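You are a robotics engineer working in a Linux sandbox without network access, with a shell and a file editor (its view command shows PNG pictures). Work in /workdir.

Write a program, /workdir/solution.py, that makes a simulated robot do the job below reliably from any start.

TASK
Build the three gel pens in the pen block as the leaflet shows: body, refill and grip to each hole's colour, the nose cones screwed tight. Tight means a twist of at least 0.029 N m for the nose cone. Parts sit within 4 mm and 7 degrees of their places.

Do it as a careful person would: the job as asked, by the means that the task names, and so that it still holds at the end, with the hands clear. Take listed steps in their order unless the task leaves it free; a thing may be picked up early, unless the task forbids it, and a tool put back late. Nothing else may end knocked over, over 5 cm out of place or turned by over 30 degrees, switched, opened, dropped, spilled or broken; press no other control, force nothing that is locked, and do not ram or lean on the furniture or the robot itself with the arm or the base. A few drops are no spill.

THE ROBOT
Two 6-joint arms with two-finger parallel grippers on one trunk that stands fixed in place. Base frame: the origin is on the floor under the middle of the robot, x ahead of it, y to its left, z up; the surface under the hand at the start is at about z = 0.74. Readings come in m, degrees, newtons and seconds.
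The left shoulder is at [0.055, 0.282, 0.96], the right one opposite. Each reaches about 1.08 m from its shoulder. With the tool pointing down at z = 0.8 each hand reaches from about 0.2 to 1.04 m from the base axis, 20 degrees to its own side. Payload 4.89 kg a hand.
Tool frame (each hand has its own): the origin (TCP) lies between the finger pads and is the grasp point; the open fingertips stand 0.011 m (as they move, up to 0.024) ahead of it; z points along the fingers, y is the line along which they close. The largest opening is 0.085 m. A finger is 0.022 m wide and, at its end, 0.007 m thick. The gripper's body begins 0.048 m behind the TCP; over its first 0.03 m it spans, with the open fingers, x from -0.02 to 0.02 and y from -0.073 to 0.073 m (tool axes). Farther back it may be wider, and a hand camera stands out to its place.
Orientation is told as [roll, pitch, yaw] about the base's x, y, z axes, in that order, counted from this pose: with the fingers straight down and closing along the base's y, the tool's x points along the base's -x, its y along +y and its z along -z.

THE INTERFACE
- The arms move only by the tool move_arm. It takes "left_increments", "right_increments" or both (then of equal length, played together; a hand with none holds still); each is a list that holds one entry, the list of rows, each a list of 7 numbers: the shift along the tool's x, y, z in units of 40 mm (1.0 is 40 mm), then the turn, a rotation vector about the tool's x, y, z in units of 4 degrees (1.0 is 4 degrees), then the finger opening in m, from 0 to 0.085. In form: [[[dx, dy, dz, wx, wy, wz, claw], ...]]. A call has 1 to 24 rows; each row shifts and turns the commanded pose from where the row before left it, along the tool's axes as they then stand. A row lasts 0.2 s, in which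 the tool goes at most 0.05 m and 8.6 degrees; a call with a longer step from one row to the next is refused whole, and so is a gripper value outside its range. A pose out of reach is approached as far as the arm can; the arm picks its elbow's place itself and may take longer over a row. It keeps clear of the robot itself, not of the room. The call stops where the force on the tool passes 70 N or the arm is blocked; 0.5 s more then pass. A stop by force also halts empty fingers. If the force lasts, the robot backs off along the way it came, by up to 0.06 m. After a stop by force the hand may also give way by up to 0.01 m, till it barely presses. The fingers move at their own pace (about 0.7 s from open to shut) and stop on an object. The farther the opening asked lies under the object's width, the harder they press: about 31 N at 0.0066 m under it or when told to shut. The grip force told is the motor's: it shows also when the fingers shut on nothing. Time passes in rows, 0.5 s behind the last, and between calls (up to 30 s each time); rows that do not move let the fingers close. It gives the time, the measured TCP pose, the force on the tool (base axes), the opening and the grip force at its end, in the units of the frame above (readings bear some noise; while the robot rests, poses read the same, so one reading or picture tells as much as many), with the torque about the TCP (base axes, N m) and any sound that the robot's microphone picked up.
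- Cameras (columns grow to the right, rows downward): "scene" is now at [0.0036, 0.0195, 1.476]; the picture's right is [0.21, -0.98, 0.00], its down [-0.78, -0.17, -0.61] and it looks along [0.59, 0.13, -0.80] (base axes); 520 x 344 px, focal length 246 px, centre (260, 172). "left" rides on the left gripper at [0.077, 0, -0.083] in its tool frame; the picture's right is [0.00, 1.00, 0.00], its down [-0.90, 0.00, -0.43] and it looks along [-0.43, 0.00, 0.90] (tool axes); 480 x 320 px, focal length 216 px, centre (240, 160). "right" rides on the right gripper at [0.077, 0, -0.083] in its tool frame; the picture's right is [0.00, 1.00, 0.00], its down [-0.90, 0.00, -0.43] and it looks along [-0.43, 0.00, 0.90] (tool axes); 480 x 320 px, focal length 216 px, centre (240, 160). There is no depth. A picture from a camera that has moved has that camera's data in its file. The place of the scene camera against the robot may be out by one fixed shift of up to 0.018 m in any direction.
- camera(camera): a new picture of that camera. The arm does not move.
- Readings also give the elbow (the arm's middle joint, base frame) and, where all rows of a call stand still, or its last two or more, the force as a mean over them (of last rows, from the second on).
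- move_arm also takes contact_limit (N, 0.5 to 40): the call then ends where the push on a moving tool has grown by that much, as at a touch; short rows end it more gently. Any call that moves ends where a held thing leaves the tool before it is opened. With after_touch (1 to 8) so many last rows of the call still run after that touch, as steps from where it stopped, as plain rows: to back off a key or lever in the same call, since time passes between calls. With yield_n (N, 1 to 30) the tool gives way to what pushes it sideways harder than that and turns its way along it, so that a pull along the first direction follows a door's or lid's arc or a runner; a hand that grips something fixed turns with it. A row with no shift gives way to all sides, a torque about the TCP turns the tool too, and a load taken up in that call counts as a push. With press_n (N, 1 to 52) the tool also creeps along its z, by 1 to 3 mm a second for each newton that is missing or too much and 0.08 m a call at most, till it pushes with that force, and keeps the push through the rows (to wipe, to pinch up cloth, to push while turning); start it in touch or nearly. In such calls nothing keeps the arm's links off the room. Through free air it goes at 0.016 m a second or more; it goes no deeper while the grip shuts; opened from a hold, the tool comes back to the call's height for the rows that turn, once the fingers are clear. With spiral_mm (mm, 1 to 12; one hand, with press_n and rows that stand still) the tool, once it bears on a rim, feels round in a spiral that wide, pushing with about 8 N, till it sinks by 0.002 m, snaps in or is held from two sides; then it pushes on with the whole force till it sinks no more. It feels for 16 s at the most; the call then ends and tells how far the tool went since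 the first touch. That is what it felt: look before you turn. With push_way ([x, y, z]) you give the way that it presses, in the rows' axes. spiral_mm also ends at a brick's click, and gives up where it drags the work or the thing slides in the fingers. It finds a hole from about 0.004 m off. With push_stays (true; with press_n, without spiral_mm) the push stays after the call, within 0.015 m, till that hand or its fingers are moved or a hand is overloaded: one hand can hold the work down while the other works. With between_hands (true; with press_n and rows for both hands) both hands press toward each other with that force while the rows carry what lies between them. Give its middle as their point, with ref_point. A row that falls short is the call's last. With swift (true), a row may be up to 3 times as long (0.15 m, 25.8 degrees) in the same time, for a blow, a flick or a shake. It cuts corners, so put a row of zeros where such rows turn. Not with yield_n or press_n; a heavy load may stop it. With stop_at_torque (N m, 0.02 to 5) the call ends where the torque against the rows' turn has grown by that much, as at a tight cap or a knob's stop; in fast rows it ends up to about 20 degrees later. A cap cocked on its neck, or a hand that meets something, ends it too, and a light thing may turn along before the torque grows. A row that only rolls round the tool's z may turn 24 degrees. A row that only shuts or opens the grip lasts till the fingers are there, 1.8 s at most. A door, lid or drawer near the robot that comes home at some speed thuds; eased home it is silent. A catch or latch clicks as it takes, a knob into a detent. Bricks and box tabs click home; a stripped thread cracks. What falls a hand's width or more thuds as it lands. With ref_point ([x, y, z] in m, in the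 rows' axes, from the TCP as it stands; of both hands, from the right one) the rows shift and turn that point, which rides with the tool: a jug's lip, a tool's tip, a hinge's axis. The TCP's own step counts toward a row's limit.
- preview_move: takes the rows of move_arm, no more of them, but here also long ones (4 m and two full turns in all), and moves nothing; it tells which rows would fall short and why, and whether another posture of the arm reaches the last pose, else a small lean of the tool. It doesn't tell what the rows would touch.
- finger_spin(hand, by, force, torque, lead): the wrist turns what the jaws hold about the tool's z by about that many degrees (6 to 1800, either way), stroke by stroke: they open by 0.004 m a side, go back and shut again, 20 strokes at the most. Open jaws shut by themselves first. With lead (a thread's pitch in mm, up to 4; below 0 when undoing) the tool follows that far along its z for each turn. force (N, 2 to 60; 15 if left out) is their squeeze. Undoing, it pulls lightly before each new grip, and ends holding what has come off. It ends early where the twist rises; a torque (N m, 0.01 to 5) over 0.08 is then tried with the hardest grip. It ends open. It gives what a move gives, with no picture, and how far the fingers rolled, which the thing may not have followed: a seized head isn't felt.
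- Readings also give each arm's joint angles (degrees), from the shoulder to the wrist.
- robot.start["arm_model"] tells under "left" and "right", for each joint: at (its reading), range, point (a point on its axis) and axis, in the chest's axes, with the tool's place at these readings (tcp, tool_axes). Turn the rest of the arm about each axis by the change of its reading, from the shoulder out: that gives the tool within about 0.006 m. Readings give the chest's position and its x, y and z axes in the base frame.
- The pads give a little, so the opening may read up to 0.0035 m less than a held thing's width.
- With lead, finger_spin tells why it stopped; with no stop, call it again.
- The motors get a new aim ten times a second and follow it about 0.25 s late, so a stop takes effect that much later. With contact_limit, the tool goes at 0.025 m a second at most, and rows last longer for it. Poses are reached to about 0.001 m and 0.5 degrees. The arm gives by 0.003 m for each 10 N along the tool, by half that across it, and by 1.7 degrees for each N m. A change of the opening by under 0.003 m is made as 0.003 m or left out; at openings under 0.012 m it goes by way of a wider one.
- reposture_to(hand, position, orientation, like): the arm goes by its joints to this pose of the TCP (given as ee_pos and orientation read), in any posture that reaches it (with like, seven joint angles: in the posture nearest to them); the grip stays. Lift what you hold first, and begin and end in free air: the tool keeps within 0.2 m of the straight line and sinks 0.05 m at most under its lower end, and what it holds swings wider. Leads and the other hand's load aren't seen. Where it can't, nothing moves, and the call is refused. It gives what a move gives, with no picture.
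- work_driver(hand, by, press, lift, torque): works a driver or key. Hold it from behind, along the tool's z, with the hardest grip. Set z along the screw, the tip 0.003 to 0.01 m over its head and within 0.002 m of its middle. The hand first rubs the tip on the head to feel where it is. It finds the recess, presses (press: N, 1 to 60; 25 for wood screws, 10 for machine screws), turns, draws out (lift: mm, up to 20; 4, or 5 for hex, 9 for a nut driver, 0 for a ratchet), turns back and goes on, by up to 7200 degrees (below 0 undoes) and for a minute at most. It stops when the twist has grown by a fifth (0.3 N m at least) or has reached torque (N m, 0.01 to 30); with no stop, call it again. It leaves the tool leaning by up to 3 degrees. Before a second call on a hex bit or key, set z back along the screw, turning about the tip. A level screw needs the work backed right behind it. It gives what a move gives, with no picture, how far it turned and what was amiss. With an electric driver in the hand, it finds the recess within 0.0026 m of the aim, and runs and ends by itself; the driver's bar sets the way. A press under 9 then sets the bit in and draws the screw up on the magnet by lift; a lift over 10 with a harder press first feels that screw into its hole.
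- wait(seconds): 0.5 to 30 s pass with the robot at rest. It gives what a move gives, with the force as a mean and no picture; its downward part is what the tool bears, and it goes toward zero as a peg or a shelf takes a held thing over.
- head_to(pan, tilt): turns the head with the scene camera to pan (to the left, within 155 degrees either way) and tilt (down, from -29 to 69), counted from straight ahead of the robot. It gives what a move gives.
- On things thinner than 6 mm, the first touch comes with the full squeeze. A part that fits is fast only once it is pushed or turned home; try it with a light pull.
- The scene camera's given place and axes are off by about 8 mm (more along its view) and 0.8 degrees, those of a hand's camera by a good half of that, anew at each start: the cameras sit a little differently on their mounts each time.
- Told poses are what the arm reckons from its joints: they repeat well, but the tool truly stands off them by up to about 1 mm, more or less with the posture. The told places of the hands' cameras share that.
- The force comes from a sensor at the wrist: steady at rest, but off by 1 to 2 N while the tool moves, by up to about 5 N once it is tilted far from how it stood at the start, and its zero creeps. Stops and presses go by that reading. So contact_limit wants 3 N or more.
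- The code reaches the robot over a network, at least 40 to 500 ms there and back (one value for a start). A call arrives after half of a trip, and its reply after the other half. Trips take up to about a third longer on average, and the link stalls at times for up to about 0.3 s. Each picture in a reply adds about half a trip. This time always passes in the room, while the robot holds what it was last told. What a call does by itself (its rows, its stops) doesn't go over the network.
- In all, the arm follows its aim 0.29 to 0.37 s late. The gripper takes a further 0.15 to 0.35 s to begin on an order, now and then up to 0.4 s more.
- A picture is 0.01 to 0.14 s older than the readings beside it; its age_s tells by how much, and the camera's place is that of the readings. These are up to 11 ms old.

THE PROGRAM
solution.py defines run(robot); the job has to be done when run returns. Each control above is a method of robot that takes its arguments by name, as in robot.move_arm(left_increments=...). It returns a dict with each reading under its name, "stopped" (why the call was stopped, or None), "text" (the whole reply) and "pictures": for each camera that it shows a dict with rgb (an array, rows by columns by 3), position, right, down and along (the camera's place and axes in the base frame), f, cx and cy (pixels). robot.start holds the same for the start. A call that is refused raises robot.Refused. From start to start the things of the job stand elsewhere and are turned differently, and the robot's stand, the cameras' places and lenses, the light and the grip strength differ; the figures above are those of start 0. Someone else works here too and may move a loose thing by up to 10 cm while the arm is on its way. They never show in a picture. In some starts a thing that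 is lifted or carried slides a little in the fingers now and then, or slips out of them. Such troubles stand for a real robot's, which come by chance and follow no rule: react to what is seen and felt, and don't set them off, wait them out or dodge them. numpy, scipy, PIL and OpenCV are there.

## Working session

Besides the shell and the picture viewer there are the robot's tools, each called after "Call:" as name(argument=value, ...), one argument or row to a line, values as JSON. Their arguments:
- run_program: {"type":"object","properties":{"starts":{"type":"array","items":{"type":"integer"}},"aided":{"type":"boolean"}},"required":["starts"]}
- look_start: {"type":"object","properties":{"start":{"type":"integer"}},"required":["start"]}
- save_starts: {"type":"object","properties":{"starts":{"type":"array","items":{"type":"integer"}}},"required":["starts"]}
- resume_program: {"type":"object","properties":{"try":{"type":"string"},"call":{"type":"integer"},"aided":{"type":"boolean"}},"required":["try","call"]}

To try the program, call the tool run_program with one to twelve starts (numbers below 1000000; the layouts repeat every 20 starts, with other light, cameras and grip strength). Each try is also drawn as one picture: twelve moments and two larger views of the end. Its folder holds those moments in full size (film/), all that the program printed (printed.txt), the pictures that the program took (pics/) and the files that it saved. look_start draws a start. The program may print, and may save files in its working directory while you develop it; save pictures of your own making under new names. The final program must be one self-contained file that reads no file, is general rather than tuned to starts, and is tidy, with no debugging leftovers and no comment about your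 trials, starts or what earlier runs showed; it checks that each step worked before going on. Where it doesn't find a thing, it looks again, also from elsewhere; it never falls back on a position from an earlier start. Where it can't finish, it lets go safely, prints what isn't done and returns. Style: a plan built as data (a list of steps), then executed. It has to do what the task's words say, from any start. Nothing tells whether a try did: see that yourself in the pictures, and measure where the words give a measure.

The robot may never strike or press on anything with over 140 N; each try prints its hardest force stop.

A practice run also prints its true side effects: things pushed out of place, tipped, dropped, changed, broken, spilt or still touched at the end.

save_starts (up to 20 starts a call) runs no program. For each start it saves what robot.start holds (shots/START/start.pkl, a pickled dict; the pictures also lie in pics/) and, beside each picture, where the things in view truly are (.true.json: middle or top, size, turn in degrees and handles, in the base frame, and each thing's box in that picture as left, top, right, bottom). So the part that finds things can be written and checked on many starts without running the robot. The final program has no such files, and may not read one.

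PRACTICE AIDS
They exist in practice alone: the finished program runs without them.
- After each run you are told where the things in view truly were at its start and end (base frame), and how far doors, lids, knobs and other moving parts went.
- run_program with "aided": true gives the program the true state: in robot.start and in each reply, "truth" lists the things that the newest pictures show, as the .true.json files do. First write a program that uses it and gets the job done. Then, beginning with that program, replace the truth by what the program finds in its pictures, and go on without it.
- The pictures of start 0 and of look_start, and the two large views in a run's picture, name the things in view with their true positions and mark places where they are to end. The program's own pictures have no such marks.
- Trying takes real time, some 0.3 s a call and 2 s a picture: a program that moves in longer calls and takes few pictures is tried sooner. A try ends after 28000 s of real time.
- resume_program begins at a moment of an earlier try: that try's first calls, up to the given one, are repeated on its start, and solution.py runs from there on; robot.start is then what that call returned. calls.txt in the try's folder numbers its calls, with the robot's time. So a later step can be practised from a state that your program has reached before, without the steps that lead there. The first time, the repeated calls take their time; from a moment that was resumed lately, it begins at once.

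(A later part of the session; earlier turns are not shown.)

```bash
cd /workdir; cat src/p2_motion.py; cat dev/smoke.py
```

```text
OUT_OF_REACH = "out of reach"
BERTH = 0.018


class Arm:
    """One arm: its readings, its commanded pose and its moves.

    Poses are kept in the frame of the work; `bias` is what this arm's readings are off by."""

    def __init__(self, robot, name):
        start = robot.start
        self.robot, self.name = robot, name
        self.side = 1 if name == "left" else -1
        self.chain = Chain(start["arm_model"][name], np.array(start["chest position"]), np.array(start["chest axes"]))
        self.bias = np.zeros(3)
        self.load, self.least_opening = None, 0.0
        self.read(start)
        self.aim, self.aim_axes, self.claw = self.position, self.axes, min(self.opening, WIDE)

    def read(self, reply):
        def value(key):
            return np.array(reply[f"{self.name}_{key}"], float)
        roll, pitch, yaw = value("orientation")
        self.position, self.axes = value("ee_pos") - self.bias, attitude(yaw, pitch, roll)
        self.opening, self.squeeze = float(value("opening")), float(value("grasp_force"))
        self.force, self.moment = value("ft_force"), value("moment")
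        self.q = np.radians(value("joint angles"))[self.chain.used]

    def add_bias(self, change):
        self.bias, self.position, self.aim = self.bias + change, self.position - change, self.aim - change

    def rest_here(self, reply):
        """Takes the measured pose as the commanded one."""
        self.read(reply)
        self.aim, self.aim_axes = self.position, self.axes

    def play(self, rows, **options):
        reply = self.robot.move_arm(**{f"{self.name}_increments": [rows]}, **options)
        self.read(reply)
        return reply

    def set_claw(self, opening):
        self.claw = float(opening)
        self.play([[0.0] * 6 + [self.claw]])

    def follow(self, positions, axes, speed=0.22, **options):
        """Goes through the poses in straight lines. Tells why it stopped, or None."""
        rows, at, at_axes = [], self.aim, self.aim_axes
        for position, goal_axes in zip(positions, axes):
            spin = turn_of(at_axes.T @ goal_axes)
            count = int(max(dist(position, at) / (0.2 * speed), np.linalg.norm(spin) / np.radians(8.4))) + 1
            for done in range(count):
                shift = (at_axes @ turn(spin * done / count)).T @ (position - at) / count
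                rows.append([*map(float, shift / 0.04), *map(float, np.degrees(spin) / count / 4), self.claw])
            at, at_axes = position, goal_axes
        for first in range(0, len(rows), 24):
            reply = self.play(rows[first:first + 24], **options)
            self.rest_here(reply)
            if reply["stopped"] or OUT_OF_REACH in reply["text"]:
                return reply["stopped"] or OUT_OF_REACH
        share = 0 if "contact_limit" in options else 0.5
        self.aim = at + share * (self.position - at)
        self.aim_axes = at_axes @ turn(share * turn_of(at_axes.T @ self.axes))
        return None

    def line(self, position, axes=None, speed=0.08, **options):
        """Goes straight to a pose that is near in attitude. Tells why it stopped, or None."""
        return self.follow([position], [self.aim_axes if axes is None else axes], speed, **options)

    def leg(self, start, goal):
        """Poses on a straight line; the hand turns the way that its joints allow."""
        q = self.chain.inverse(np.array([start[0], goal[0]]), np.array([start[1], goal[1]]))[0]
        rough = self.chain.forward(np.linspace(q[0], q[1], 9))[1]
        swing = np.linalg.norm(turn_of(rough[:-1].transpose(0, 2, 1) @ rough[1:]), axis=1).sum()
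        share = np.linspace(0, 1, int(max(dist(start[0], goal[0]) / 0.025, swing / np.radians(6.4))) + 4)[1:, None]
        share = (share + share ** 2 * (3 - 2 * share)) / 2
        axes = self.chain.forward(q[0] + share * (q[1] - q[0]))[1]
        axes = axes @ turn(share * turn_of(axes[-1].T @ goal[1]))
        return start[0] + share * (goal[0] - start[0]), axes

    def shape(self, position=None, axes=None, opening=None):
        """The whole arm as boxes."""
        if position is None:
            position, axes, opening = self.position, self.axes, self.opening
        q = self.chain.inverse(position[None], axes[None])[0]
        return ([box.moved(position, axes) for box, _ in hand_shape(opening)]
                + [rod(a[0], b[0], radius) for a, b, radius in self.chain.links(q)])

    def room(self, positions, axes, opening, boxes, load=None):
        """For each pose the gap to the boxes (below 0 out of reach) and the degrees left in the joints."""
        q, spare = self.chain.inverse(positions, axes)
        gaps = np.full(len(q), -1.0)
        local = hand_balls(opening)
        if load is not None:
            local = np.vstack([local, load.balls()])
        for chunk in np.array_split(np.flatnonzero(spare > -3), len(q) // 200 + 1):
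            if not len(chunk):
                continue
            centres = [positions[chunk, None] + local[:, :3] @ axes[chunk].transpose(0, 2, 1)]
            radii = [local[:, 3]]
            for a, b, radius in self.chain.links(q[chunk]):
                share = np.linspace(0, 1, int(dist(a[0], b[0]) / 0.04) + 2)[:, None]
                centres.append(a[:, None] + share * (b - a)[:, None])
                radii.append(np.full(len(share), radius + 0.015))
            centres = np.concatenate(centres, 1)
            radii = np.broadcast_to(np.concatenate(radii)[:, None], (*centres.shape[:2], 1))
            gaps[chunk] = clearance(np.concatenate([centres, radii], 2), boxes)
        return gaps, spare

    def home(self):
        return np.array([0.38, 0.42 * self.side, TABLE + 0.3]), attitude(-10 * self.side)

    def waypoints(self, ends):
        """Poses to go by: above and behind both ends, and strewn between them and the arm's home."""
        dice = np.random.default_rng(0)
        q = self.chain.inverse(*columns([*ends, self.home()]))[0]
        positions, axes = self.chain.forward(dice.dirichlet((0.7,) * 3, 50) @ q + dice.normal(0, 0.15, (50, 6)))[:2]
        return ([(at + step * way, turned) for at, turned in ends for way in (UP, -turned[:, 2]) for step in (0.04, 0.1, 0.18)]
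                + list(zip(positions + dice.uniform(0, 0.12, (50, 1)) * UP, axes)) + [self.home()])

    def route(self, position, axes, boxes):
        """The quickest clear way to a pose, as a list of legs, or None."""
        ends = [(self.aim, self.aim_axes), (position, axes)]
        opening = self.opening if self.load is not None else self.claw
        end_gaps, end_spare = self.room(*columns(ends), opening, boxes, self.load)

        def are_clear(points, turns):
            gaps, spare = self.room(points, turns, opening, boxes, self.load)
            wanted = np.min([gap - 0.002 + 0.12 * np.linalg.norm(points - end[0], axis=1) for gap, end in zip(end_gaps, ends)], 0)
            return (gaps >= np.minimum(wanted, BERTH)) & (spare > min(end_spare[0] - 0.5, 1.5))

        def clear_leg(start, goal):
            leg = self.leg(start, goal)
            smooth = np.abs(np.diff(self.chain.inverse(*leg)[0], axis=0)).max() < np.radians(20)
            return leg if smooth and all(are_clear(leg[0][i::3], leg[1][i::3]).all() for i in (1, 0, 2)) else None

        if end_gaps[1] < -0.003:
            return None
        legs = {(0, 1): clear_leg(*ends)}
        if legs[0, 1]:
            return [legs[0, 1]]
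        others = self.waypoints(ends)
        stops = ends + [stop for stop, clear in zip(others, are_clear(*columns(others))) if clear]
        points, wrists = columns(stops)[0], self.chain.inverse(*columns(stops))[0][:, 3:]
        seconds = 1.5 + np.hypot(np.linalg.norm(points - points[:, None], axis=2) / 0.125,
                                 np.linalg.norm(wrists - wrists[:, None], axis=2) / 0.6)
        while len(legs) < 250:
            onward, path = dijkstra(seconds, indices=1, return_predecessors=True)[1], [0]
            if onward[0] < 0:
                break
            while path[-1] != 1:
                path.append(onward[path[-1]])
            for a, b in pairwise(path):
                if (a, b) not in legs:
                    legs[a, b] = clear_leg(stops[a], stops[b])
                if legs[a, b] is None:
                    seconds[a, b] = seconds[b, a] = np.inf
                    break
            else:
                return [legs[pair] for pair in pairwise(path)]
        return None
"""Runs the plan on an ideal mock robot with the vision stubbed out."""
import sys,copy,io,contextlib; sys.path.insert(0,'/workdir/dev'); from lib import *
import os,types
G=src(1,2,3,4,5,6)
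G['fit_part']=lambda g,*a,**k:G['replace'](g,score=1.0); G['fit_held']=lambda g,*a,**k:G['replace'](g,score=1.0)
exec(open("/workdir/dev/debug.py").read(),G); G["_pk"]=types.SimpleNamespace(dump=lambda *a:0)
globals().update({k:v for k,v in G.items() if not k.startswith('__')})
class Refused(Exception): pass
class Mock:
    Refused=Refused
    def __init__(s,st):
        s.start=st; s.t=0; s.n=0; s.pics=0; s.st={}; s.rolled=0
        for h in('left','right'):
            o=st[h+'_orientation']; s.st[h]=[np.array(st[h+'_ee_pos']),attitude(o[2],o[1],o[0]),.085]
        s.ch={n:Chain(st['arm_model'][n],np.array(st['chest position']),np.array(st['chest axes'])) for n in s.st}
    def reply(s,stopped=None,text='',**k):
        s.n+=1; o=dict(t=s.t,stopped=stopped,text=text,**k)
        for h,(p,a,w) in s.st.items():
            q=np.zeros(7); q[s.ch[h].used]=np.degrees(s.ch[h].inverse(p[None],a[None])[0][0])
            o.update({h+'_ee_pos':p,h+'_orientation':Rotation.from_matrix(a@FLIP).as_euler('xyz',degrees=True),h+'_opening':w,h+'_grasp_force':0,h+'_ft_force':np.zeros(3),h+'_moment':np.array([0,0,.06*(w<.013)]),h+'_joint angles':q})
        return o
    def move_arm(s,left_increments=None,right_increments=None,**k):
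        h='left' if left_increments else 'right'; rows=(left_increments or right_increments)[0]; S=s.st[h]; assert 0<len(rows)<=24
        for r in rows:
            if np.linalg.norm(r[:3])*.04>.05 or np.linalg.norm(r[3:6])*4>8.6 or not 0<=r[6]<=.085: raise RuntimeError(f'row {r}')
            S[0]=S[0]+S[1]@np.array(r[:3])*.04; S[1]=S[1]@turn(np.radians(r[3:6])*4); S[2]=r[6] if r[6]>.0065 else .0115
        s.t+=.2*len(rows)+.9
        return s.reply()
    def finger_spin(s,hand,by,**k):
        s.rolled+=by; s.t+=by/10; done=s.rolled>1000; s.rolled*=not done; s.st[hand][2]=.02
        return s.reply(text='rose'*done,**{'fingers rolled':by})
    def wait(s,seconds): s.t+=seconds+.4; return s.reply()
def go(s,verbose):
    b=pickle.load(open(f'/workdir/data/{s}.bench','rb')); r=Mock(load(s)['start']); B=G['Builder']; ev=[]
    class T(B):
        def lay_out(self):
            for arm in (self.left,self.right): assert self.travel(arm,*arm.home(),self.bench.room+self.other(arm).shape())
            K=self.bench
            for k,p in zip((K.block,K.board,K.rest,K.leaflet),b['poses']): k.pose=p
            K.holes=b['holes']; K.clutter=[Box(**c) for c in b['clutter']]; K.loose=[Part(**dict(p,kind=KINDS[p['kind']])) for p in b['loose']]
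            K.bare=lattice(np.arange(0.34,0.6,0.02),np.arange(-0.4,0.55,0.02),TABLE)
            K.follow=lambda *a:0; K.scan=lambda *a,**k:None
        def calibrate(self,side): pass
        def view(self,arm,picture=None): r.pics+=1; r.t+=.6; return types.SimpleNamespace(meta=0)
        def search(self,kind,colour): raise Lost('not in data')
        def put_aside(self,arm):
            ev.append('aside '+arm.load.kind.name[0]); B.put_aside(self,arm); p=self.bench.loose[-1]; p.leaning=False
            if p.kind.half>.03 or p.tilt()>30:
                x=rested(p.kind,np.concatenate([p.centre,p.axis])[None],p.kind.lying_tilt,[])[0]; p.centre,p.axis=x[:3],x[3:]
        def sight_pen(self,arm,colour,count,part=None):
            return B.sight_pen(self,arm,colour,count,part)
    for n,f in getattr(sys.modules[__name__],'STUBS',{}).items(): setattr(T,n,f)
    G['Builder']=T; os.makedirs(f'/tmp/smoke/{s}',exist_ok=True); os.chdir(f'/tmp/smoke/{s}')
    out=io.StringIO(); t0=time.process_time()
    with contextlib.redirect_stdout(out): G['run'](r)
    G['Builder']=B; L=[l.split('] ')[-1] for l in open('log.txt').read().strip().split('\n') if '!!!' in l or not (l.startswith('[') or l.startswith('put ') or l.startswith('screw '))]
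    print(s,f't {r.t:.0f} calls {r.n} pics {r.pics} cpu {time.process_time()-t0:.0f}',' '.join(ev),'|',' / '.join(dict.fromkeys(L))[:330],flush=True)
try: exec(open('/workdir/dev/stubs.py').read())
except FileNotFoundError: pass
for s in map(int,sys.argv[1:]): go(s,0)
```

```bash
cd /workdir; cat src/p3_view.py
```

```text
# ---------------------------------------------------------------- pictures

COLOURS = ("pink", "teal", "purple")
HUES = {"pink": (22, 22, 0.22), "purple": (66, 22, 0.22), "teal": (176, 24, 0.25),
        "wood": (-68, 36, 0.14), "mat": (-140, 42, 0.10)}
MAT_TINT = np.array([-0.09, -0.08])


def sample(image, pixels):
    """The image at fractional pixel places; not a number outside it."""
    flat = pixels.reshape(-1, 2).astype(np.float32) - 0.5
    padded = np.vstack([flat, np.zeros((-len(flat) % 256, 2), np.float32)]).reshape(-1, 256, 2)
    found = cv2.remap(image, padded, None, cv2.INTER_LINEAR, borderMode=cv2.BORDER_CONSTANT, borderValue=(np.nan,) * 4)
    return found.reshape(-1, *image.shape[2:])[:len(flat)].reshape(*pixels.shape[:-1], *image.shape[2:])


def blur(image, sigma):
    return cv2.GaussianBlur(np.float32(image), (0, 0), sigma)


def ramp(value, low, high):
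    return np.clip((value - low) / (high - low), 0, 1)


def lattice(xs, ys, z):
    return np.array([[x, y, z] for x in xs for y in ys], float)


def circle(count):
    angles = np.linspace(0, 2 * np.pi, count, endpoint=False)
    return np.column_stack([np.cos(angles), np.sin(angles), np.zeros(count)])


class Eye:
    """A camera: how it is off on its mount, and what grey looks like in it."""

    def __init__(self, name, arm=None):
        self.name, self.arm, self.lens, self.grey = name, arm, np.zeros(6), None


class View:
    """A picture with its camera. In its maps, what the robot hides is not a number."""

    def __init__(self, picture, eye, robot_boxes=()):
        self.eye = eye
        self.told = np.array(picture["position"], float)
        self.told_axes = Rotation.from_matrix(
            np.column_stack([picture["right"], picture["down"], picture["along"]])).as_matrix()
        self.focal, self.middle = float(picture["f"]), np.array([picture["cx"], picture["cy"]], float)
        self.settle()
        rgb = np.asarray(picture["rgb"])
        self.size = rgb.shape[:2]
        self.blind = np.where(self.cover(robot_boxes, 3), np.nan, 0).astype(np.float32)
        tone = np.log(blur(rgb, 0.6) + 25)
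        smooth = np.log(blur(rgb, 0.9) + 12)
        tint = smooth[..., [0, 2]] - smooth[..., 1:2] + self.blind[..., None]
        if eye.grey is None:
            table = lattice(np.arange(0.35, 0.7, 0.01), np.arange(-0.4, 0.5, 0.01), TABLE)
            eye.grey = np.nanmedian(sample(np.ascontiguousarray(tint), self.project(table)), 0) - MAT_TINT
        self.tint = np.float32(tint - eye.grey)
        self.maps = {"tone": tone + self.blind[..., None], "light": tone.mean(2) + self.blind,
                     "yellow": self.tint[..., 0] / 2 - self.tint[..., 1], "odd": self.blind}
        strength = np.hypot(self.tint[..., 0], self.tint[..., 1])
        hue = np.degrees(np.arctan2(self.tint[..., 1], self.tint[..., 0]))
        for name, (middle, width, full) in HUES.items():
            off = np.abs((hue - middle + 180) % 360 - 180)
            self.maps[name] = np.float32(ramp(strength, full / 4, full) * ramp(off, width + 4, width - 8))
        self.maps["vivid"] = sum(self.maps[name] for name in COLOURS)

    def settle(self, lens=None):
        """Puts the camera where it truly sits on its mount."""
        bias = np.zeros(3) if self.eye.arm is None else self.eye.arm.bias
        lens = self.eye.lens if lens is None else lens
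        self.position, self.axes = self.told - bias + self.told_axes @ lens[:3], self.told_axes @ turn(lens[3:])

    def project(self, points):
        local = (points - self.position) @ self.axes
        return self.middle + self.focal * local[..., :2] / np.maximum(local[..., 2:], 0.01)

    def at(self, name, points):
        return sample(self.maps[name], self.project(points))

    def cover(self, boxes, margin=0):
        """The pixels that the boxes take up."""
        mask = np.zeros(self.size, np.uint8)
        for box in boxes:
            corners = box.corners()
            if ((corners - self.position) @ self.axes[:, 2]).max() > 0.01:
                cv2.fillConvexPoly(mask, cv2.convexHull(np.int32(8 * (self.project(corners) - 0.5))), 1, shift=3)
        return cv2.dilate(mask, np.ones((2 * margin + 1,) * 2, np.uint8)) > 0

    def mark_odd(self, plates, clutter):
        """Maps what differs from the bare mat or plate around it."""
        tops = [replace(box, centre=box.centre + box.half[2] * UP, half=box.half * (1, 1, 0)) for box in plates]
        ground = np.uint8(1 + self.cover(plates) + self.cover(tops)) * ~self.cover(clutter) * ~np.isnan(self.blind)
        looks = np.nan_to_num(np.dstack([0.55 * self.maps["light"], self.tint]))
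        reach = 0.011 * self.focal / (self.position[2] - TABLE)
        odd = np.full(self.size, np.nan, np.float32)
        for label in (1, 2, 3):
            inside = cv2.erode(np.uint8(ground == label), np.ones((4, 4), np.uint8), anchor=(2, 2)) > 0
            inside = cv2.erode(np.uint8(inside), np.ones((2, 2), np.uint8), anchor=(0, 0)) > 0
            weight = np.float32(inside)
            for _ in range(3):
                small = cv2.resize(np.dstack([looks * weight[..., None], weight]), None, fx=0.25, fy=0.25,
                                   interpolation=cv2.INTER_AREA)
                usual = cv2.resize(blur(small, reach / 4), self.size[::-1])
                off = np.linalg.norm(looks - usual[..., :3] / (usual[..., 3:] + 1e-6), axis=2)
                weight = np.float32(inside / (1 + (off / 0.05) ** 4))
            odd[inside] = ramp(off, 0.025, 0.11)[inside]
        self.maps["odd"] = odd


# ---------------------------------------------------------------- the things that stand on the table

BLOCK_TOP, RING_RADIUS, HOLE_PITCH = 0.7811, 0.01763, 0.055
PLATE_TOP, ROW_PITCH = 0.75, 0.045
ROW = np.array([-ROW_PITCH, 0, ROW_PITCH])
LEAFLET_LEAN, LEAFLET_HALF = np.array([0.134, 0, 0.265]), 0.21


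class Stand:
    """A thing that stands flat on the table, with its pose as x, y and yaw in radians."""
    half, top, yaws = None, PLATE_TOP, range(0, 360, 12)
    least, sure = 1.2, 2.0
    rim_cues = (("mat", 1.0), ("light", 1.0))

    def __init__(self):
        self.pose = None

    def local_boxes(self):
        return [slab((-self.half[0], -self.half[1], TABLE), (*self.half, self.top))]

    def boxes(self):
        return [box.moved(at_height(self.pose, 0), turn(self.pose[2] * UP)) for box in self.local_boxes()]

    def place(self, local, poses=None):
        poses = self.pose if poses is None else poses
        return local @ np.swapaxes(turn(poses[..., 2:] * UP), -1, -2) + (poses * (1, 1, 0))[..., None, :]

    def middle(self):
        return at_height(self.pose, self.top)

    def cues(self, margin):
        """Rows of a map, points where it is high, points where it is low, and a weight."""
        raise NotImplementedError

    def score(self, views, poses, margin):
        total = np.zeros(len(poses))
        pairs = [(name, self.place(high, poses), self.place(low, poses), weight)
                 for name, high, low, weight in self.cues(margin)]
        if self.half is not None:
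            out = np.repeat(np.round(circle(4)), 8, 0)
            edge = (out + np.cross(UP, out) * np.tile(np.linspace(-0.85, 0.85, 8), 4)[:, None]) * (*self.half, 0)
            outer, inner = self.place(edge + margin * out, poses), self.place(edge - margin * out, poses)
        for view in views:
            rim = []
            if self.half is not None:
                facing = ((view.position - outer) * (outer - inner)).sum(-1, keepdims=True) > 0
                level = np.where(facing, TABLE, self.top) * UP
                rim = [(name, outer + level, inner + level, weight) for name, weight in self.rim_cues]
            for name, high, low, weight in pairs + rim:
                step = np.nan_to_num(view.at(name, high) - view.at(name, low))
                total += weight * np.tanh(step * (3 if name == "light" else 1)).mean(1)
        return total / len(views)

    def search(self, views, middle, reach):
        """Tries every yaw at each spot within reach that is not bare mat, and takes the best."""
        steps = np.arange(-reach, reach + 0.001, 0.012)
        spots = lattice(middle[0] + steps, middle[1] + steps, self.top + 0.005)
        bare = np.mean([np.nan_to_num(view.at("mat", spots[:, None] + 0.025 * circle(6)), nan=0.8).mean(1) for view in views], 0)
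        spots = spots[(bare < max(0.7, bare.min() + 0.01)) & (spots[:, 0] > 0.3)]
        poses = np.array([[x, y, np.radians(yaw)] for x, y, _ in spots for yaw in self.yaws])
        scores = np.concatenate([self.score(views, chunk, 0.009) for chunk in np.array_split(poses, len(poses) // 2000 + 1)])
        best = poses[np.argmax(scores)]
        turns = (0, np.pi) if max(self.yaws) > 180 else (0,)
        self.pose, score = max((self.refined(views, best + (0, 0, yaw)) for yaw in turns), key=lambda fit: fit[1])
        return score

    def refined(self, views, pose):
        """The best pose near the given one, and its score."""
        first = pose
        for margin in (0.007, 0.003):
            pose, score = climb(lambda x: self.score(views, x, margin) - 50 * ((x - first)[:, :2] ** 2).sum(1), pose,
                                (margin / 2, margin / 2, margin * 8), rounds=7, crowd=60)
        return pose, score


def dot_cue(name, spots, margin, radius, drop):
    """Small things that stand out from the plate around them."""
    ring = circle(4) @ yawed(45)
    high = spots[:, None] + ring * max(radius - margin, 0)
    low = spots[:, None] + ring * (radius + margin + drop / 2) - drop * UP
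    return name, high.reshape(-1, 3), low.reshape(-1, 3), 1.0


class Block(Stand):
    name, least, sure = "pen block", 0.65, 1.3
    half, top, yaws = (0.086, 0.0385), BLOCK_TOP, range(0, 180, 12)
    rim_cues = (("mat", 0.5), ("wood", -0.5))
    spots = lattice((-HOLE_PITCH, 0, HOLE_PITCH), (0,), BLOCK_TOP)

    def cues(self, margin):
        inner = (self.spots[:, None] + circle(12) * max(RING_RADIUS - margin, 0.012)).reshape(-1, 3)
        outer = (self.spots[:, None] + circle(12) * (RING_RADIUS + margin)).reshape(-1, 3)
        return [("vivid", inner, outer, 1.0), ("wood", outer, inner, 1.0)]

    def holes(self, views):
        """Which hole has which colour."""
        rings = self.place((self.spots[:, None] + circle(12) * 0.013).reshape(-1, 3)).reshape(3, -1, 3)
        shares = {name: sum(np.nan_to_num(view.at(name, rings)).sum(1) for view in views) for name in COLOURS}
        order = max(permutations(COLOURS), key=lambda names: sum(shares[name][i] for i, name in enumerate(names)))
        return {name: i for i, name in enumerate(order)}

    def fit_rings(self, views, calibrate=False):
        """Fits the pose to the rings' edges, and with `calibrate` the camera's mount too. Tells the misfit in pixels."""
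        outline = (self.spots[:, None] + circle(48) * RING_RADIUS).reshape(-1, 3)
        eye = views[0].eye
        first = np.concatenate([self.pose, [0.0], eye.lens] if calibrate else [self.pose, [0.0]])
        leeway = np.array([1, 1, 1, 0.02 if calibrate else 0.0003] + [0.004] * 3 + [0.008] * 3)[:len(first)]

        def pixels(view, x):
            view.settle(x[4:] if calibrate else None)
            return view.project(self.place(outline, x[:3]) + x[3] * UP).reshape(3, -1, 2)

        def misfit(x):
            rows = [((pixels(view, x) - edge) * out).sum(-1)[good] for view, (edge, out, good) in zip(views, seen)]
            return np.concatenate(rows + [2 * (x - first) / leeway])

        x = first
        for reach in (10, 5, 3) if calibrate else (4, 3):
            steps, seen = np.arange(-reach, reach + 0.1, 0.25), []
            for view in views:
                ring = pixels(view, x)
                out = unit((np.roll(ring, -1, 1) - np.roll(ring, 1, 1))[..., ::-1] * (1, -1))
                out *= np.sign((out * (ring - ring.mean(1, keepdims=True))).sum(-1, keepdims=True))
                line, across = ring[..., None, :] + out[..., None, :] * steps[:, None], out[..., None, :]
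                rise = np.nan_to_num(sample(view.maps["yellow"], line + across) - sample(view.maps["yellow"], line - across))
                weight = np.maximum(rise - 0.6 * rise.max(-1, keepdims=True), 0) + 1e-9
                edge = ring + out * (weight @ steps / weight.sum(-1))[..., None]
                seen.append((edge, out, (rise.max(-1) > 0.07) & (sample(view.maps["wood"], edge + 3 * out) > 0.2)))
            x = optimize.least_squares(misfit, x, loss="soft_l1", f_scale=0.5, x_scale=0.002).x
        errors = np.abs(misfit(x)[:-len(x)])
        self.pose = x[:3]
        if calibrate:
            eye.lens = x[4:]
            eye.arm.add_bias(x[3] * UP)
        for view in views:
            view.settle()
        return float(np.median(errors)) if len(errors) > 40 else np.inf


class Board(Stand):
    name, half = "parts board", (0.075, 0.0675)
    pegs = np.vstack([lattice(ROW, (-0.048,), 0.762), lattice(ROW, (0.0,), 0.767)])
    sockets = lattice(ROW, (0.049,), 0.753)

    def local_boxes(self):
        boxes = super().local_boxes() + [slab((-0.0685, 0.036, PLATE_TOP), (0.0685, 0.062, 0.78))]
        for peg in self.pegs:
            boxes += [rod(at_height(peg, PLATE_TOP), at_height(peg, PLATE_TOP + 0.002), 0.0064),
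                      rod(at_height(peg, PLATE_TOP), peg - 0.003 * UP, 0.0046)]
        return boxes

    def cues(self, margin):
        xs = np.linspace(-0.06, 0.06, 8)
        return [dot_cue("light", self.pegs * (1, 1, 0) + 0.756 * UP, margin, 0.006, 0.002),
                ("light", lattice(xs, (0.04, 0.058), 0.78), lattice(xs, (0.015, -0.024), PLATE_TOP), 1.0),
                ("mat", lattice(xs, (0.062 + margin,), 0.78), lattice(xs, (0.062 - margin,), 0.78), 0.5)]


class Rest(Stand):
    name, least, sure = "pen rest", 0.9, 1.3
    half = (0.08, 0.0675)
    posts = lattice((-0.047, 0.022), np.concatenate([ROW - 0.009, ROW + 0.009]), 0.764)
    cradles = lattice((0.0,), ROW, 0.766)

    def local_boxes(self):
        return super().local_boxes() + [slab((x - 0.005, y - 0.013, PLATE_TOP), (x + 0.005, y + 0.013, 0.764))
                                        for x in (-0.047, 0.022) for y in ROW]

    def cues(self, margin):
        xs, lanes = np.linspace(-0.04, 0.015, 5), (-0.0225, 0.0225, 0.0225)
        return [("vivid", lattice(xs, ROW, 0.766), lattice(xs, lanes, 0.755), 1.0),
                ("light", lattice((0.045, 0.06), ROW, 0.766), lattice((0.045, 0.06), lanes, 0.755), 0.7),
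                ("light", self.posts, self.posts + (0.006 + margin, 0, -0.006), 0.3)]


class Leaflet(Stand):
    """Its pose is the middle of its foot; it leans back along its x."""
    name, least, sure = "leaflet", 0.8, 0.0
    top, yaws = TABLE, range(-48, 49, 6)

    def local_boxes(self):
        sheet = rod(TABLE * UP, TABLE * UP + LEAFLET_LEAN, 0.004)
        return [replace(sheet, half=sheet.half + (0, LEAFLET_HALF + 0.008, 0)),
                slab((0.1, -LEAFLET_HALF, TABLE), (0.2, LEAFLET_HALF, 0.9)),
                slab((-0.003, -LEAFLET_HALF - 0.018, TABLE), (0.21, LEAFLET_HALF + 0.018, TABLE + 0.004))]

    def cues(self, margin):
        foot, slope = lattice((0,), np.linspace(-0.2, 0.2, 20), TABLE), unit(LEAFLET_LEAN) * margin
        sides = np.array([(0, y, TABLE) + share * LEAFLET_LEAN for y in (-LEAFLET_HALF, LEAFLET_HALF)
                          for share in np.linspace(0.05, 0.95, 10)])
        out, before = np.sign(sides) * (0, margin, 0), foot - (margin, 0, 0)
        return [("mat", before, foot + slope, 1.0), ("light", foot + slope, before, 1.0),
                ("light", sides - out, sides + out, 1.0),
                ("light", foot + LEAFLET_LEAN - slope, foot + LEAFLET_LEAN + slope, 0.3)]
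```

```bash
cd /workdir; cat src/p4_parts.py
```

```text
# ---------------------------------------------------------------- the parts

@dataclass(frozen=True)
class Kind:
    """A round part. Stations count from its middle toward the end that is up in the pen."""
    name: str
    stations: tuple
    radii: tuple
    dyed: tuple         # the stations between which it has the pen's colour
    seat: float         # the height of its middle in the finished pen
    least: float        # the least likeness at which it counts as seen
    claw: float         # the opening to ask for when gripping it
    least_opening: float
    good_grasp: float   # the merit below which it is first moved to the bare table
    push: float
    lying_tilt: float = 90.0

    def radius(self, along):
        return np.interp(along, self.stations, self.radii)

    @property
    def half(self):
        return self.stations[-1]


BODY = Kind("body", (-0.066, 0.032, 0.0321, 0.066), (0.0057, 0.0057, 0.00475, 0.00475), (-0.059, 0.032),
            seat=0.818, least=0.65, claw=0.0, least_opening=0.008, good_grasp=0.5, push=4)
REFILL = Kind("refill", (-0.0555, 0.0375, 0.0376, 0.0555), (0.0028, 0.0028, 0.002, 0.0008), (-0.0555, 0.0375),
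              seat=0.844, least=0.85, claw=0.0, least_opening=0.0025, good_grasp=0.5, push=4)
GRIP = Kind("grip", (-0.014, 0.014), (0.00665, 0.00665), (-0.014, 0.014),
            seat=0.864, least=0.7, claw=0.006, least_opening=0.0069, good_grasp=1.8, push=6)
CONE = Kind("nose cone", (-0.011, -0.005, 0.011), (0.00645, 0.00645, 0.0028), (),
            seat=0.889, least=0.33, claw=0.0, least_opening=0.005, good_grasp=1.3, push=5, lying_tilt=103.0)
KINDS = (BODY, REFILL, GRIP, CONE)


@dataclass
class Part:
    kind: Kind
    colour: str
    centre: np.ndarray
    axis: np.ndarray
    score: float = 0.0
    leaning: bool = False

    def point(self, along):
        return self.centre + along * self.axis

    def tilt(self):
        return angle_between(self.axis, UP)

    def moved(self, position, axes):
        return replace(self, centre=position + axes @ self.centre, axis=axes @ self.axis)

    def balls(self):
        stations = np.linspace(-self.kind.half + 0.003, self.kind.half - 0.003, int(self.kind.half / 0.003))
        return np.column_stack([self.point(stations[:, None]), self.kind.radius(stations)])

    def boxes(self):
        """Rods that enclose it closely."""
        kind, frame = self.kind, frame_along(self.axis)
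        if kind is CONE:
            return [rod(self.point(-0.0065), self.point(-0.0035), 0.0066), rod(self.point(0), self.point(0.008), 0.0045)]
        radius = max(kind.radii)
        return [Box(self.centre, frame, np.array([0, 0, kind.half - radius / 2]), radius)]


def outline(kind):
    """Points round a part's outline: station, angle from the outermost way, which end, and length of edge."""
    low, high = kind.dyed or (-kind.half, kind.half)
    count = 12 if kind.half > 0.03 else 7
    rows = [(low + (i + 0.5) * (high - low) / count, side * np.pi / 2, 0, (high - low) / count)
            for i in range(count) for side in (-1, 1)]
    rows += [(station, angle, end, 0.52 * kind.radius(station))
             for station, end in ((low, -1), (high, 1)) for angle in np.radians(np.arange(-75, 76, 30))]
    rows += [(station, side * np.pi / 2, 0, 0.006) for station in np.arange(high + 0.003, kind.half, 0.005) for side in (-1, 1)]
    return np.array(rows).T


def likeness(kind, colour, views, poses, margin, blockers):
    """How well parts at these poses (rows of middle and axis) match the pictures.

    An outline matches where the part's colour ends on it, and where a smooth background breaks off at it."""
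    station, angle, end, length = (column[:, None] for column in outline(kind))
    radius, main = kind.radius(station), station[:, 0] <= (kind.dyed or (0, kind.half))[1]
    centre, axis = poses[:, None, :3], unit(poses[:, None, 3:])
    spine = centre + station * axis
    evidence, trust = (colour, 1.0) if kind.dyed else ("odd", 0.25)
    total, count = np.zeros(len(poses)), np.full(len(poses), 0.5)
    for view in views:
        ray = unit(centre - view.position)
        slant = (ray * axis).sum(-1, keepdims=True)
        side, onward = unit(np.cross(axis, ray)), unit(axis - slant * ray)
        radial = np.cos(angle) * end * -np.sign(slant) * unit(ray - slant * axis) + np.sin(angle) * side
        normal = np.cos(angle) * end * onward + np.sin(angle) * side * np.where(end, np.abs(slant), 1)
        weight = (length * np.where(end, np.linalg.norm(normal, axis=-1, keepdims=True), np.sqrt(1.000001 - slant ** 2)))[..., 0]
        points = spine + radius * radial
        edge = view.project(points)
        out = view.project(points + 0.001 * unit(normal)) - edge
        step = unit(out) * np.maximum(np.linalg.norm(out, axis=-1, keepdims=True) * margin * 1000, 1.2)
        core = view.project(spine + 0.4 * radius * radial - end * 0.003 * axis)
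        inner, outer, middle, around = sample(view.maps[evidence], np.stack([edge - step, edge + step, core, edge + step + 2 * out]))
        rises = np.diff(sample(view.maps["tone"], edge + np.array([-1, 1, 3, 5])[:, None, None, None] * step), axis=0)
        jump, kink, rough = np.tanh(6 * np.linalg.norm([rises[0], *np.diff(rises, axis=0)], axis=-1))
        match = 0.25 * jump + 0.6 * (kink - rough * ~np.isnan(around))
        match += trust * main * (inner - outer + 0.5 * (middle - np.nan_to_num(around)))
        shown = ~np.isnan(match)
        for box in blockers:
            shown &= ~box.hides(points, view.position)
        weight = weight / weight.sum(1, keepdims=True) * shown
        total += (weight * np.nan_to_num(match)).sum(1)
        count += 0.3 * (weight.sum(1) > 0.05) + 0.7 * weight.sum(1)
    return total / count


def ground_height(points, plates):
    height = np.full(points.shape[:-1], TABLE)
    for box in plates:
        over = (np.abs((points - box.centre) @ box.axes)[..., :2] < box.half[:2]).all(-1)
        height = np.where(over, np.maximum(height, box.centre[2] + box.half[2]), height)
    return height


def gap_below(kind, poses, plates):
    """How far each pose hovers over the table or the plates."""
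    stations = np.linspace(-kind.half, kind.half, 9)[:, None]
    axis = unit(poses[:, None, 3:])
    lowest = poses[:, None, :3] + stations * axis + kind.radius(stations) * unit(axis * axis[..., 2:] - UP)
    return (lowest[..., 2] - ground_height(lowest, plates)).min(1)


def rested(kind, poses, tilt, plates):
    """The poses set to one tilt and let down on the ground."""
    level = unit(poses[:, 3:] * (1, 1, 0))
    poses = np.column_stack([poses[:, :3], level * np.sin(np.radians(tilt)) + UP * np.cos(np.radians(tilt))])
    poses[:, 2] -= gap_below(kind, poses, plates)
    return poses


def fit_part(guess, views, blockers, settle=lambda poses: poses, cost=lambda poses: 0):
    """The pose near the guess that matches best. `settle` and `cost` bring in what is known of it."""
    kind, pose = guess.kind, np.concatenate([guess.centre, guess.axis])
    spread = np.repeat([0.002, 0.18 * min(1, 0.014 / kind.half)], 3)
    for margin, share in ((0.002, 1.0), (0.0009, 0.4)):
        pose, fit = climb(lambda x: likeness(kind, guess.colour, views, settle(x), margin, blockers) - cost(x),
                          pose, share * spread, rounds=6, crowd=70)
    pose = settle(pose[None])[0]
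    return replace(guess, centre=pose[:3], axis=unit(pose[3:]), score=fit)


def staying(pose, shift=(0.004, 0.004, 0.0004), sway=(0.08, 0.08, 0.006)):
    """A cost for straying from a pose."""
    def cost(poses):
        return 0.02 * (((poses[:, :3] - pose[:3]) / shift) ** 2 + ((unit(poses[:, 3:]) - pose[3:]) / sway) ** 2).sum(1)
    return cost


def find_near(kind, colour, spot, views, blockers, plates, props):
    """The best match for a part near a spot: lying, standing or, if that matches clearly better, leaning on a prop."""
    def best_starts(tilts, count):
        if kind.half < 0.03:
            steps = np.arange(-2, 3) * 0.003
            poses = np.array([[*point, *way] for point in lattice(spot[0] + steps, spot[1] + steps, 0) for way in circle(12)])
        else:
            poses = np.array([[*(spot + step * way), *way] for step in np.linspace(-0.04, 0.04, 9) for way in circle(72)])
        poses = np.vstack([rested(kind, poses[::1 if tilt else 12], tilt, plates) for tilt in tilts])
        scores = likeness(kind, colour, views, poses, 0.002, blockers)
        for _ in range(count):
            best = poses[np.argmax(scores)]
            scores[poses[:, 3:] @ best[3:] > 0.8] = -1
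            yield Part(kind, colour, best[:3], best[3:])

    def hovering(poses):
        return kind.least * (0.14 + 0.35 * np.tanh(np.abs(gap_below(kind, poses, plates)) / 0.002) ** 2)

    small = kind.half < 0.03
    fits = [fit_part(start, views, blockers, lambda poses: rested(kind, poses, start.tilt(), plates))
            for start in best_starts((kind.lying_tilt, 0) if small else (90,), 2 if kind is GRIP else 3)]
    best = max(fits, key=lambda part: part.score)
    if best.score > kind.least / 2 and clearance(best.balls()[None], props)[0] < 0.004:
        fits += [replace(fit_part(start, views, blockers, cost=hovering), leaning=True)
                 for start in [best] + list(best_starts((65, 135), 2) if small else ())]
    return max(fits, key=lambda part: part.score)


def fit_held(part, pads, views, blockers):
    """Where a part truly is that may have slid or swung between the pads, whose middle and axes are given."""
    middle, axes = pads
    pose = np.concatenate([part.centre, part.axis])
    starts = [part.moved(middle - spin @ middle + slide * UP, spin)
              for spin in turn(np.radians(np.arange(-32, 33, 2 if part.kind.half > 0.03 else 8))[:, None] * axes[:, 1])
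              for slide in np.arange(-0.015, 0.0061, 0.003)]
    poses = np.array([np.concatenate([start.centre, start.axis]) for start in starts])

    def cost(tries):
        strayed = ((tries[:, :3] - pose[:3]) ** 2).sum(1) / 0.004 ** 2 + ((unit(tries[:, 3:]) - pose[3:]) ** 2).sum(1) / 0.15 ** 2
        askew = (unit(tries[:, 3:]) @ axes[:, 1] / 0.02) ** 2 + ((tries[:, :3] - pose[:3]) @ axes[:, 1] / 0.002) ** 2
        return 0.07 * np.tanh(strayed / 2) + 0.02 * askew

    best = starts[np.argmax(likeness(part.kind, part.colour, views, poses, 0.002, blockers) - cost(poses))]
    return max((fit_part(start, views, blockers, cost=cost) for start in (part, best)), key=lambda fit: fit.score)


def peaks(evidence, views, middle, reach, plates, clutter, count):
    """Spots on the table and the plates where the pictures agree on something."""
    steps = np.arange(-reach, reach, 0.0025)
    spots = np.stack(np.meshgrid(middle[0] + steps, middle[1] + steps, [0.0], indexing="ij"), -1)[:, :, 0]
    spots[..., 2] = ground_height(spots, plates) + 0.007
    total, seen = np.zeros(spots.shape[:2]), np.full(spots.shape[:2], 0.7)
    for view in views:
        image = np.where(view.cover(clutter), np.nan, view.maps[evidence])
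        if evidence == "odd":
            image = image * (1 - view.maps["vivid"])
        value = sample(np.float32(image), view.project(spots))
        total, seen = total + np.nan_to_num(value), seen + ~np.isnan(value)
    blob = blur(total / seen, 1.3) - blur(total / seen, 6)
    tops = np.argwhere((blob == ndimage.maximum_filter(blob, 5)) & (blob > 0.07))
    return [spots[i, j] for i, j in sorted(tops, key=lambda top: -blob[tuple(top)])[:count]]


# ---------------------------------------------------------------- what is known of the table

class Bench:
    """The stands, the loose parts, the pens as far as they are built, and what else is in the way."""

    def __init__(self):
        self.block, self.board, self.rest, self.leaflet = Block(), Board(), Rest(), Leaflet()
        self.holes = {}
        self.loose = []
        self.bodies = {}
        self.built = {colour: [] for colour in COLOURS}
        self.clutter = []
        self.bare = np.zeros((0, 3))
        self.room = [slab((-1, -2, 0), (2, 2, TABLE)), slab((-0.3, -0.12, 0), (0.02, 0.12, 1.6)),
                     slab((1.08, -2, 0), (2, 2, 2)), slab((-1, 0.85, 0), (2, 2, 2))]

    def seat(self, kind, colour):
        """The part as it sits in the finished pen."""
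        hole = self.block.place(self.block.spots)[self.holes[colour]]
        body = self.bodies.get(colour) or Part(BODY, colour, at_height(hole, BODY.seat), UP)
        return Part(kind, colour if kind.dyed else None, body.point(kind.seat - BODY.seat), body.axis)

    def pens(self, but=None):
        return [box for colour in COLOURS if colour != but for kind in self.built[colour]
                for box in self.seat(kind, colour).boxes()]

    def stands(self):
        return [box for stand in (self.block, self.board, self.rest, self.leaflet) for box in stand.boxes()] + self.clutter

    def plates(self):
        return [stand.boxes()[0] for stand in (self.board, self.rest, self.block)]

    def blockers(self):
        return self.plates() + [self.board.boxes()[1], self.leaflet.boxes()[0]]

    def boxes(self, but=None, but_pen=None):
        """Everything in the way, the table first, but for one loose part and one colour's pen."""
        loose = [box for part in self.loose if part is not but for box in part.boxes()]
        return self.room + self.stands() + self.pens(but_pen) + loose

    def lay_out(self, view):
        """Finds the stands, heaps of cloth and bare places in a picture of the whole table. Tells whether it did."""
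        self.clutter = []
        for stand in (self.block, self.board, self.rest, self.leaflet):
            if stand.search([view], (0.6, 0.1), 0.5) < stand.least:
                return False
        xs = np.arange(0.35, 1.05, 0.005)
        spots = lattice(xs, np.arange(-0.6, 0.8, 0.005), TABLE + 0.02).reshape(len(xs), -1, 3)
        strange = np.where(view.cover(self.stands(), 3), 0, view.maps["vivid"])
        labels, _ = ndimage.label(ndimage.binary_opening(sample(np.float32(strange), view.project(spots)) > 0.5, iterations=4))
        for label in range(1, labels.max() + 1):
            middle, size, yaw = cv2.minAreaRect(np.float32(spots[labels == label][:, :2]))
            self.clutter.append(Box(at_height(middle, TABLE), yawed(yaw), np.array([size[0] / 2, size[1] / 2, 0.05]), 0.008))
        spots = lattice(np.arange(0.34, 0.6, 0.02), np.arange(-0.4, 0.55, 0.02), TABLE)
        self.bare = spots[np.nan_to_num(view.at("mat", spots[:, None] + 0.07 * circle(16))).mean(1) > 0.55]
        self.loose = [Part(kind, colour, pose[:3], pose[3:]) for kind, step in ((BODY, 2), (REFILL, 1))
                      for colour, pose in zip(COLOURS, self.homes(kind)[::step])]
        return True

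    def follow(self, stand, views):
        """Fits a stand anew, searching round it if it has been moved. Tells how far it is from where it was."""
        before = stand.pose
        stand.pose, score = stand.refined(views, before)
        if score < stand.sure:
            fitted = stand.pose
            if stand.search(views, before, 0.12) < max(score + 0.2, stand.least):
                stand.pose = fitted if score > stand.least else before
        if stand is self.block:
            stand.pose[2] = before[2] + (stand.pose[2] - before[2] + np.pi / 2) % np.pi - np.pi / 2
            stand.fit_rings(views)
        spin = turn((stand.pose[2] - before[2]) * UP)
        shift = at_height(stand.pose, 0) - spin @ at_height(before, 0)
        if stand is self.block:
            self.bodies = {colour: body.moved(shift, spin) for colour, body in self.bodies.items()}
        return flat_dist(stand.pose, before) + 0.08 * abs(stand.pose[2] - before[2])

    def homes(self, kind):
        """The poses in which parts of this kind are laid out, if they have any."""
        if kind is BODY:
            way = heading(np.degrees(self.rest.pose[2]))
            return [np.concatenate([spot, sign * way]) for spot in self.rest.place(self.rest.cradles) for sign in (1, -1)]
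        if kind is REFILL:
            return [np.concatenate([spot + REFILL.half * UP, UP]) for spot in self.board.place(self.board.sockets)]
        return []

    def missing(self, kind):
        """The colours of this kind that are neither in a pen nor known to lie anywhere; None for a nose cone."""
        known = [part.colour for part in self.loose if part.kind is kind]
        wanted = [colour for colour in COLOURS if kind not in self.built[colour]]
        return [colour for colour in wanted if colour not in known] if kind.dyed else [None] * (len(wanted) - len(known))

    def forget(self, part):
        self.loose = [other for other in self.loose if other is not part]

    def scan(self, views, middle, reach):
        """Finds the loose parts within reach of a spot anew."""
        def taken():
            return [box for part in self.loose for box in part.boxes()] + self.pens()

        def keep(fits):
            for part in sorted(fits, key=lambda part: -part.score):
                solid = taken() + self.leaflet.boxes() + self.clutter
                if (part.score > part.kind.least and part.colour in self.missing(part.kind)
                        and clearance(part.balls()[None], solid)[0] > -0.004):
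                    self.loose.append(part)

        self.loose = [part for part in self.loose if flat_dist(part.centre, middle) > reach]
        blockers, plates = self.blockers(), self.plates()[:2]
        masks = self.board.boxes()[1:] + self.rest.boxes()[1:] + self.block.boxes() + self.leaflet.boxes() + self.clutter
        for kind in KINDS:
            homes = np.array([pose for pose in self.homes(kind) if flat_dist(pose, middle) < reach + 0.005])
            for colour in self.missing(kind) if len(homes) else ():
                pose = homes[np.argmax(likeness(kind, colour, views, homes, 0.0025, blockers))]
                keep([fit_part(Part(kind, colour, pose[:3], pose[3:]), views, blockers, cost=staying(pose))])
            for colour in dict.fromkeys(self.missing(kind)):
                for view in views if kind is CONE else ():
                    view.mark_odd(plates, masks + taken())
                spots = peaks(colour or "odd", views, middle, reach + 0.012, plates, masks + taken(), 2 if colour else 6)
                keep([find_near(kind, colour, spot, views, blockers, plates, self.stands() + taken()) for spot in spots])
```

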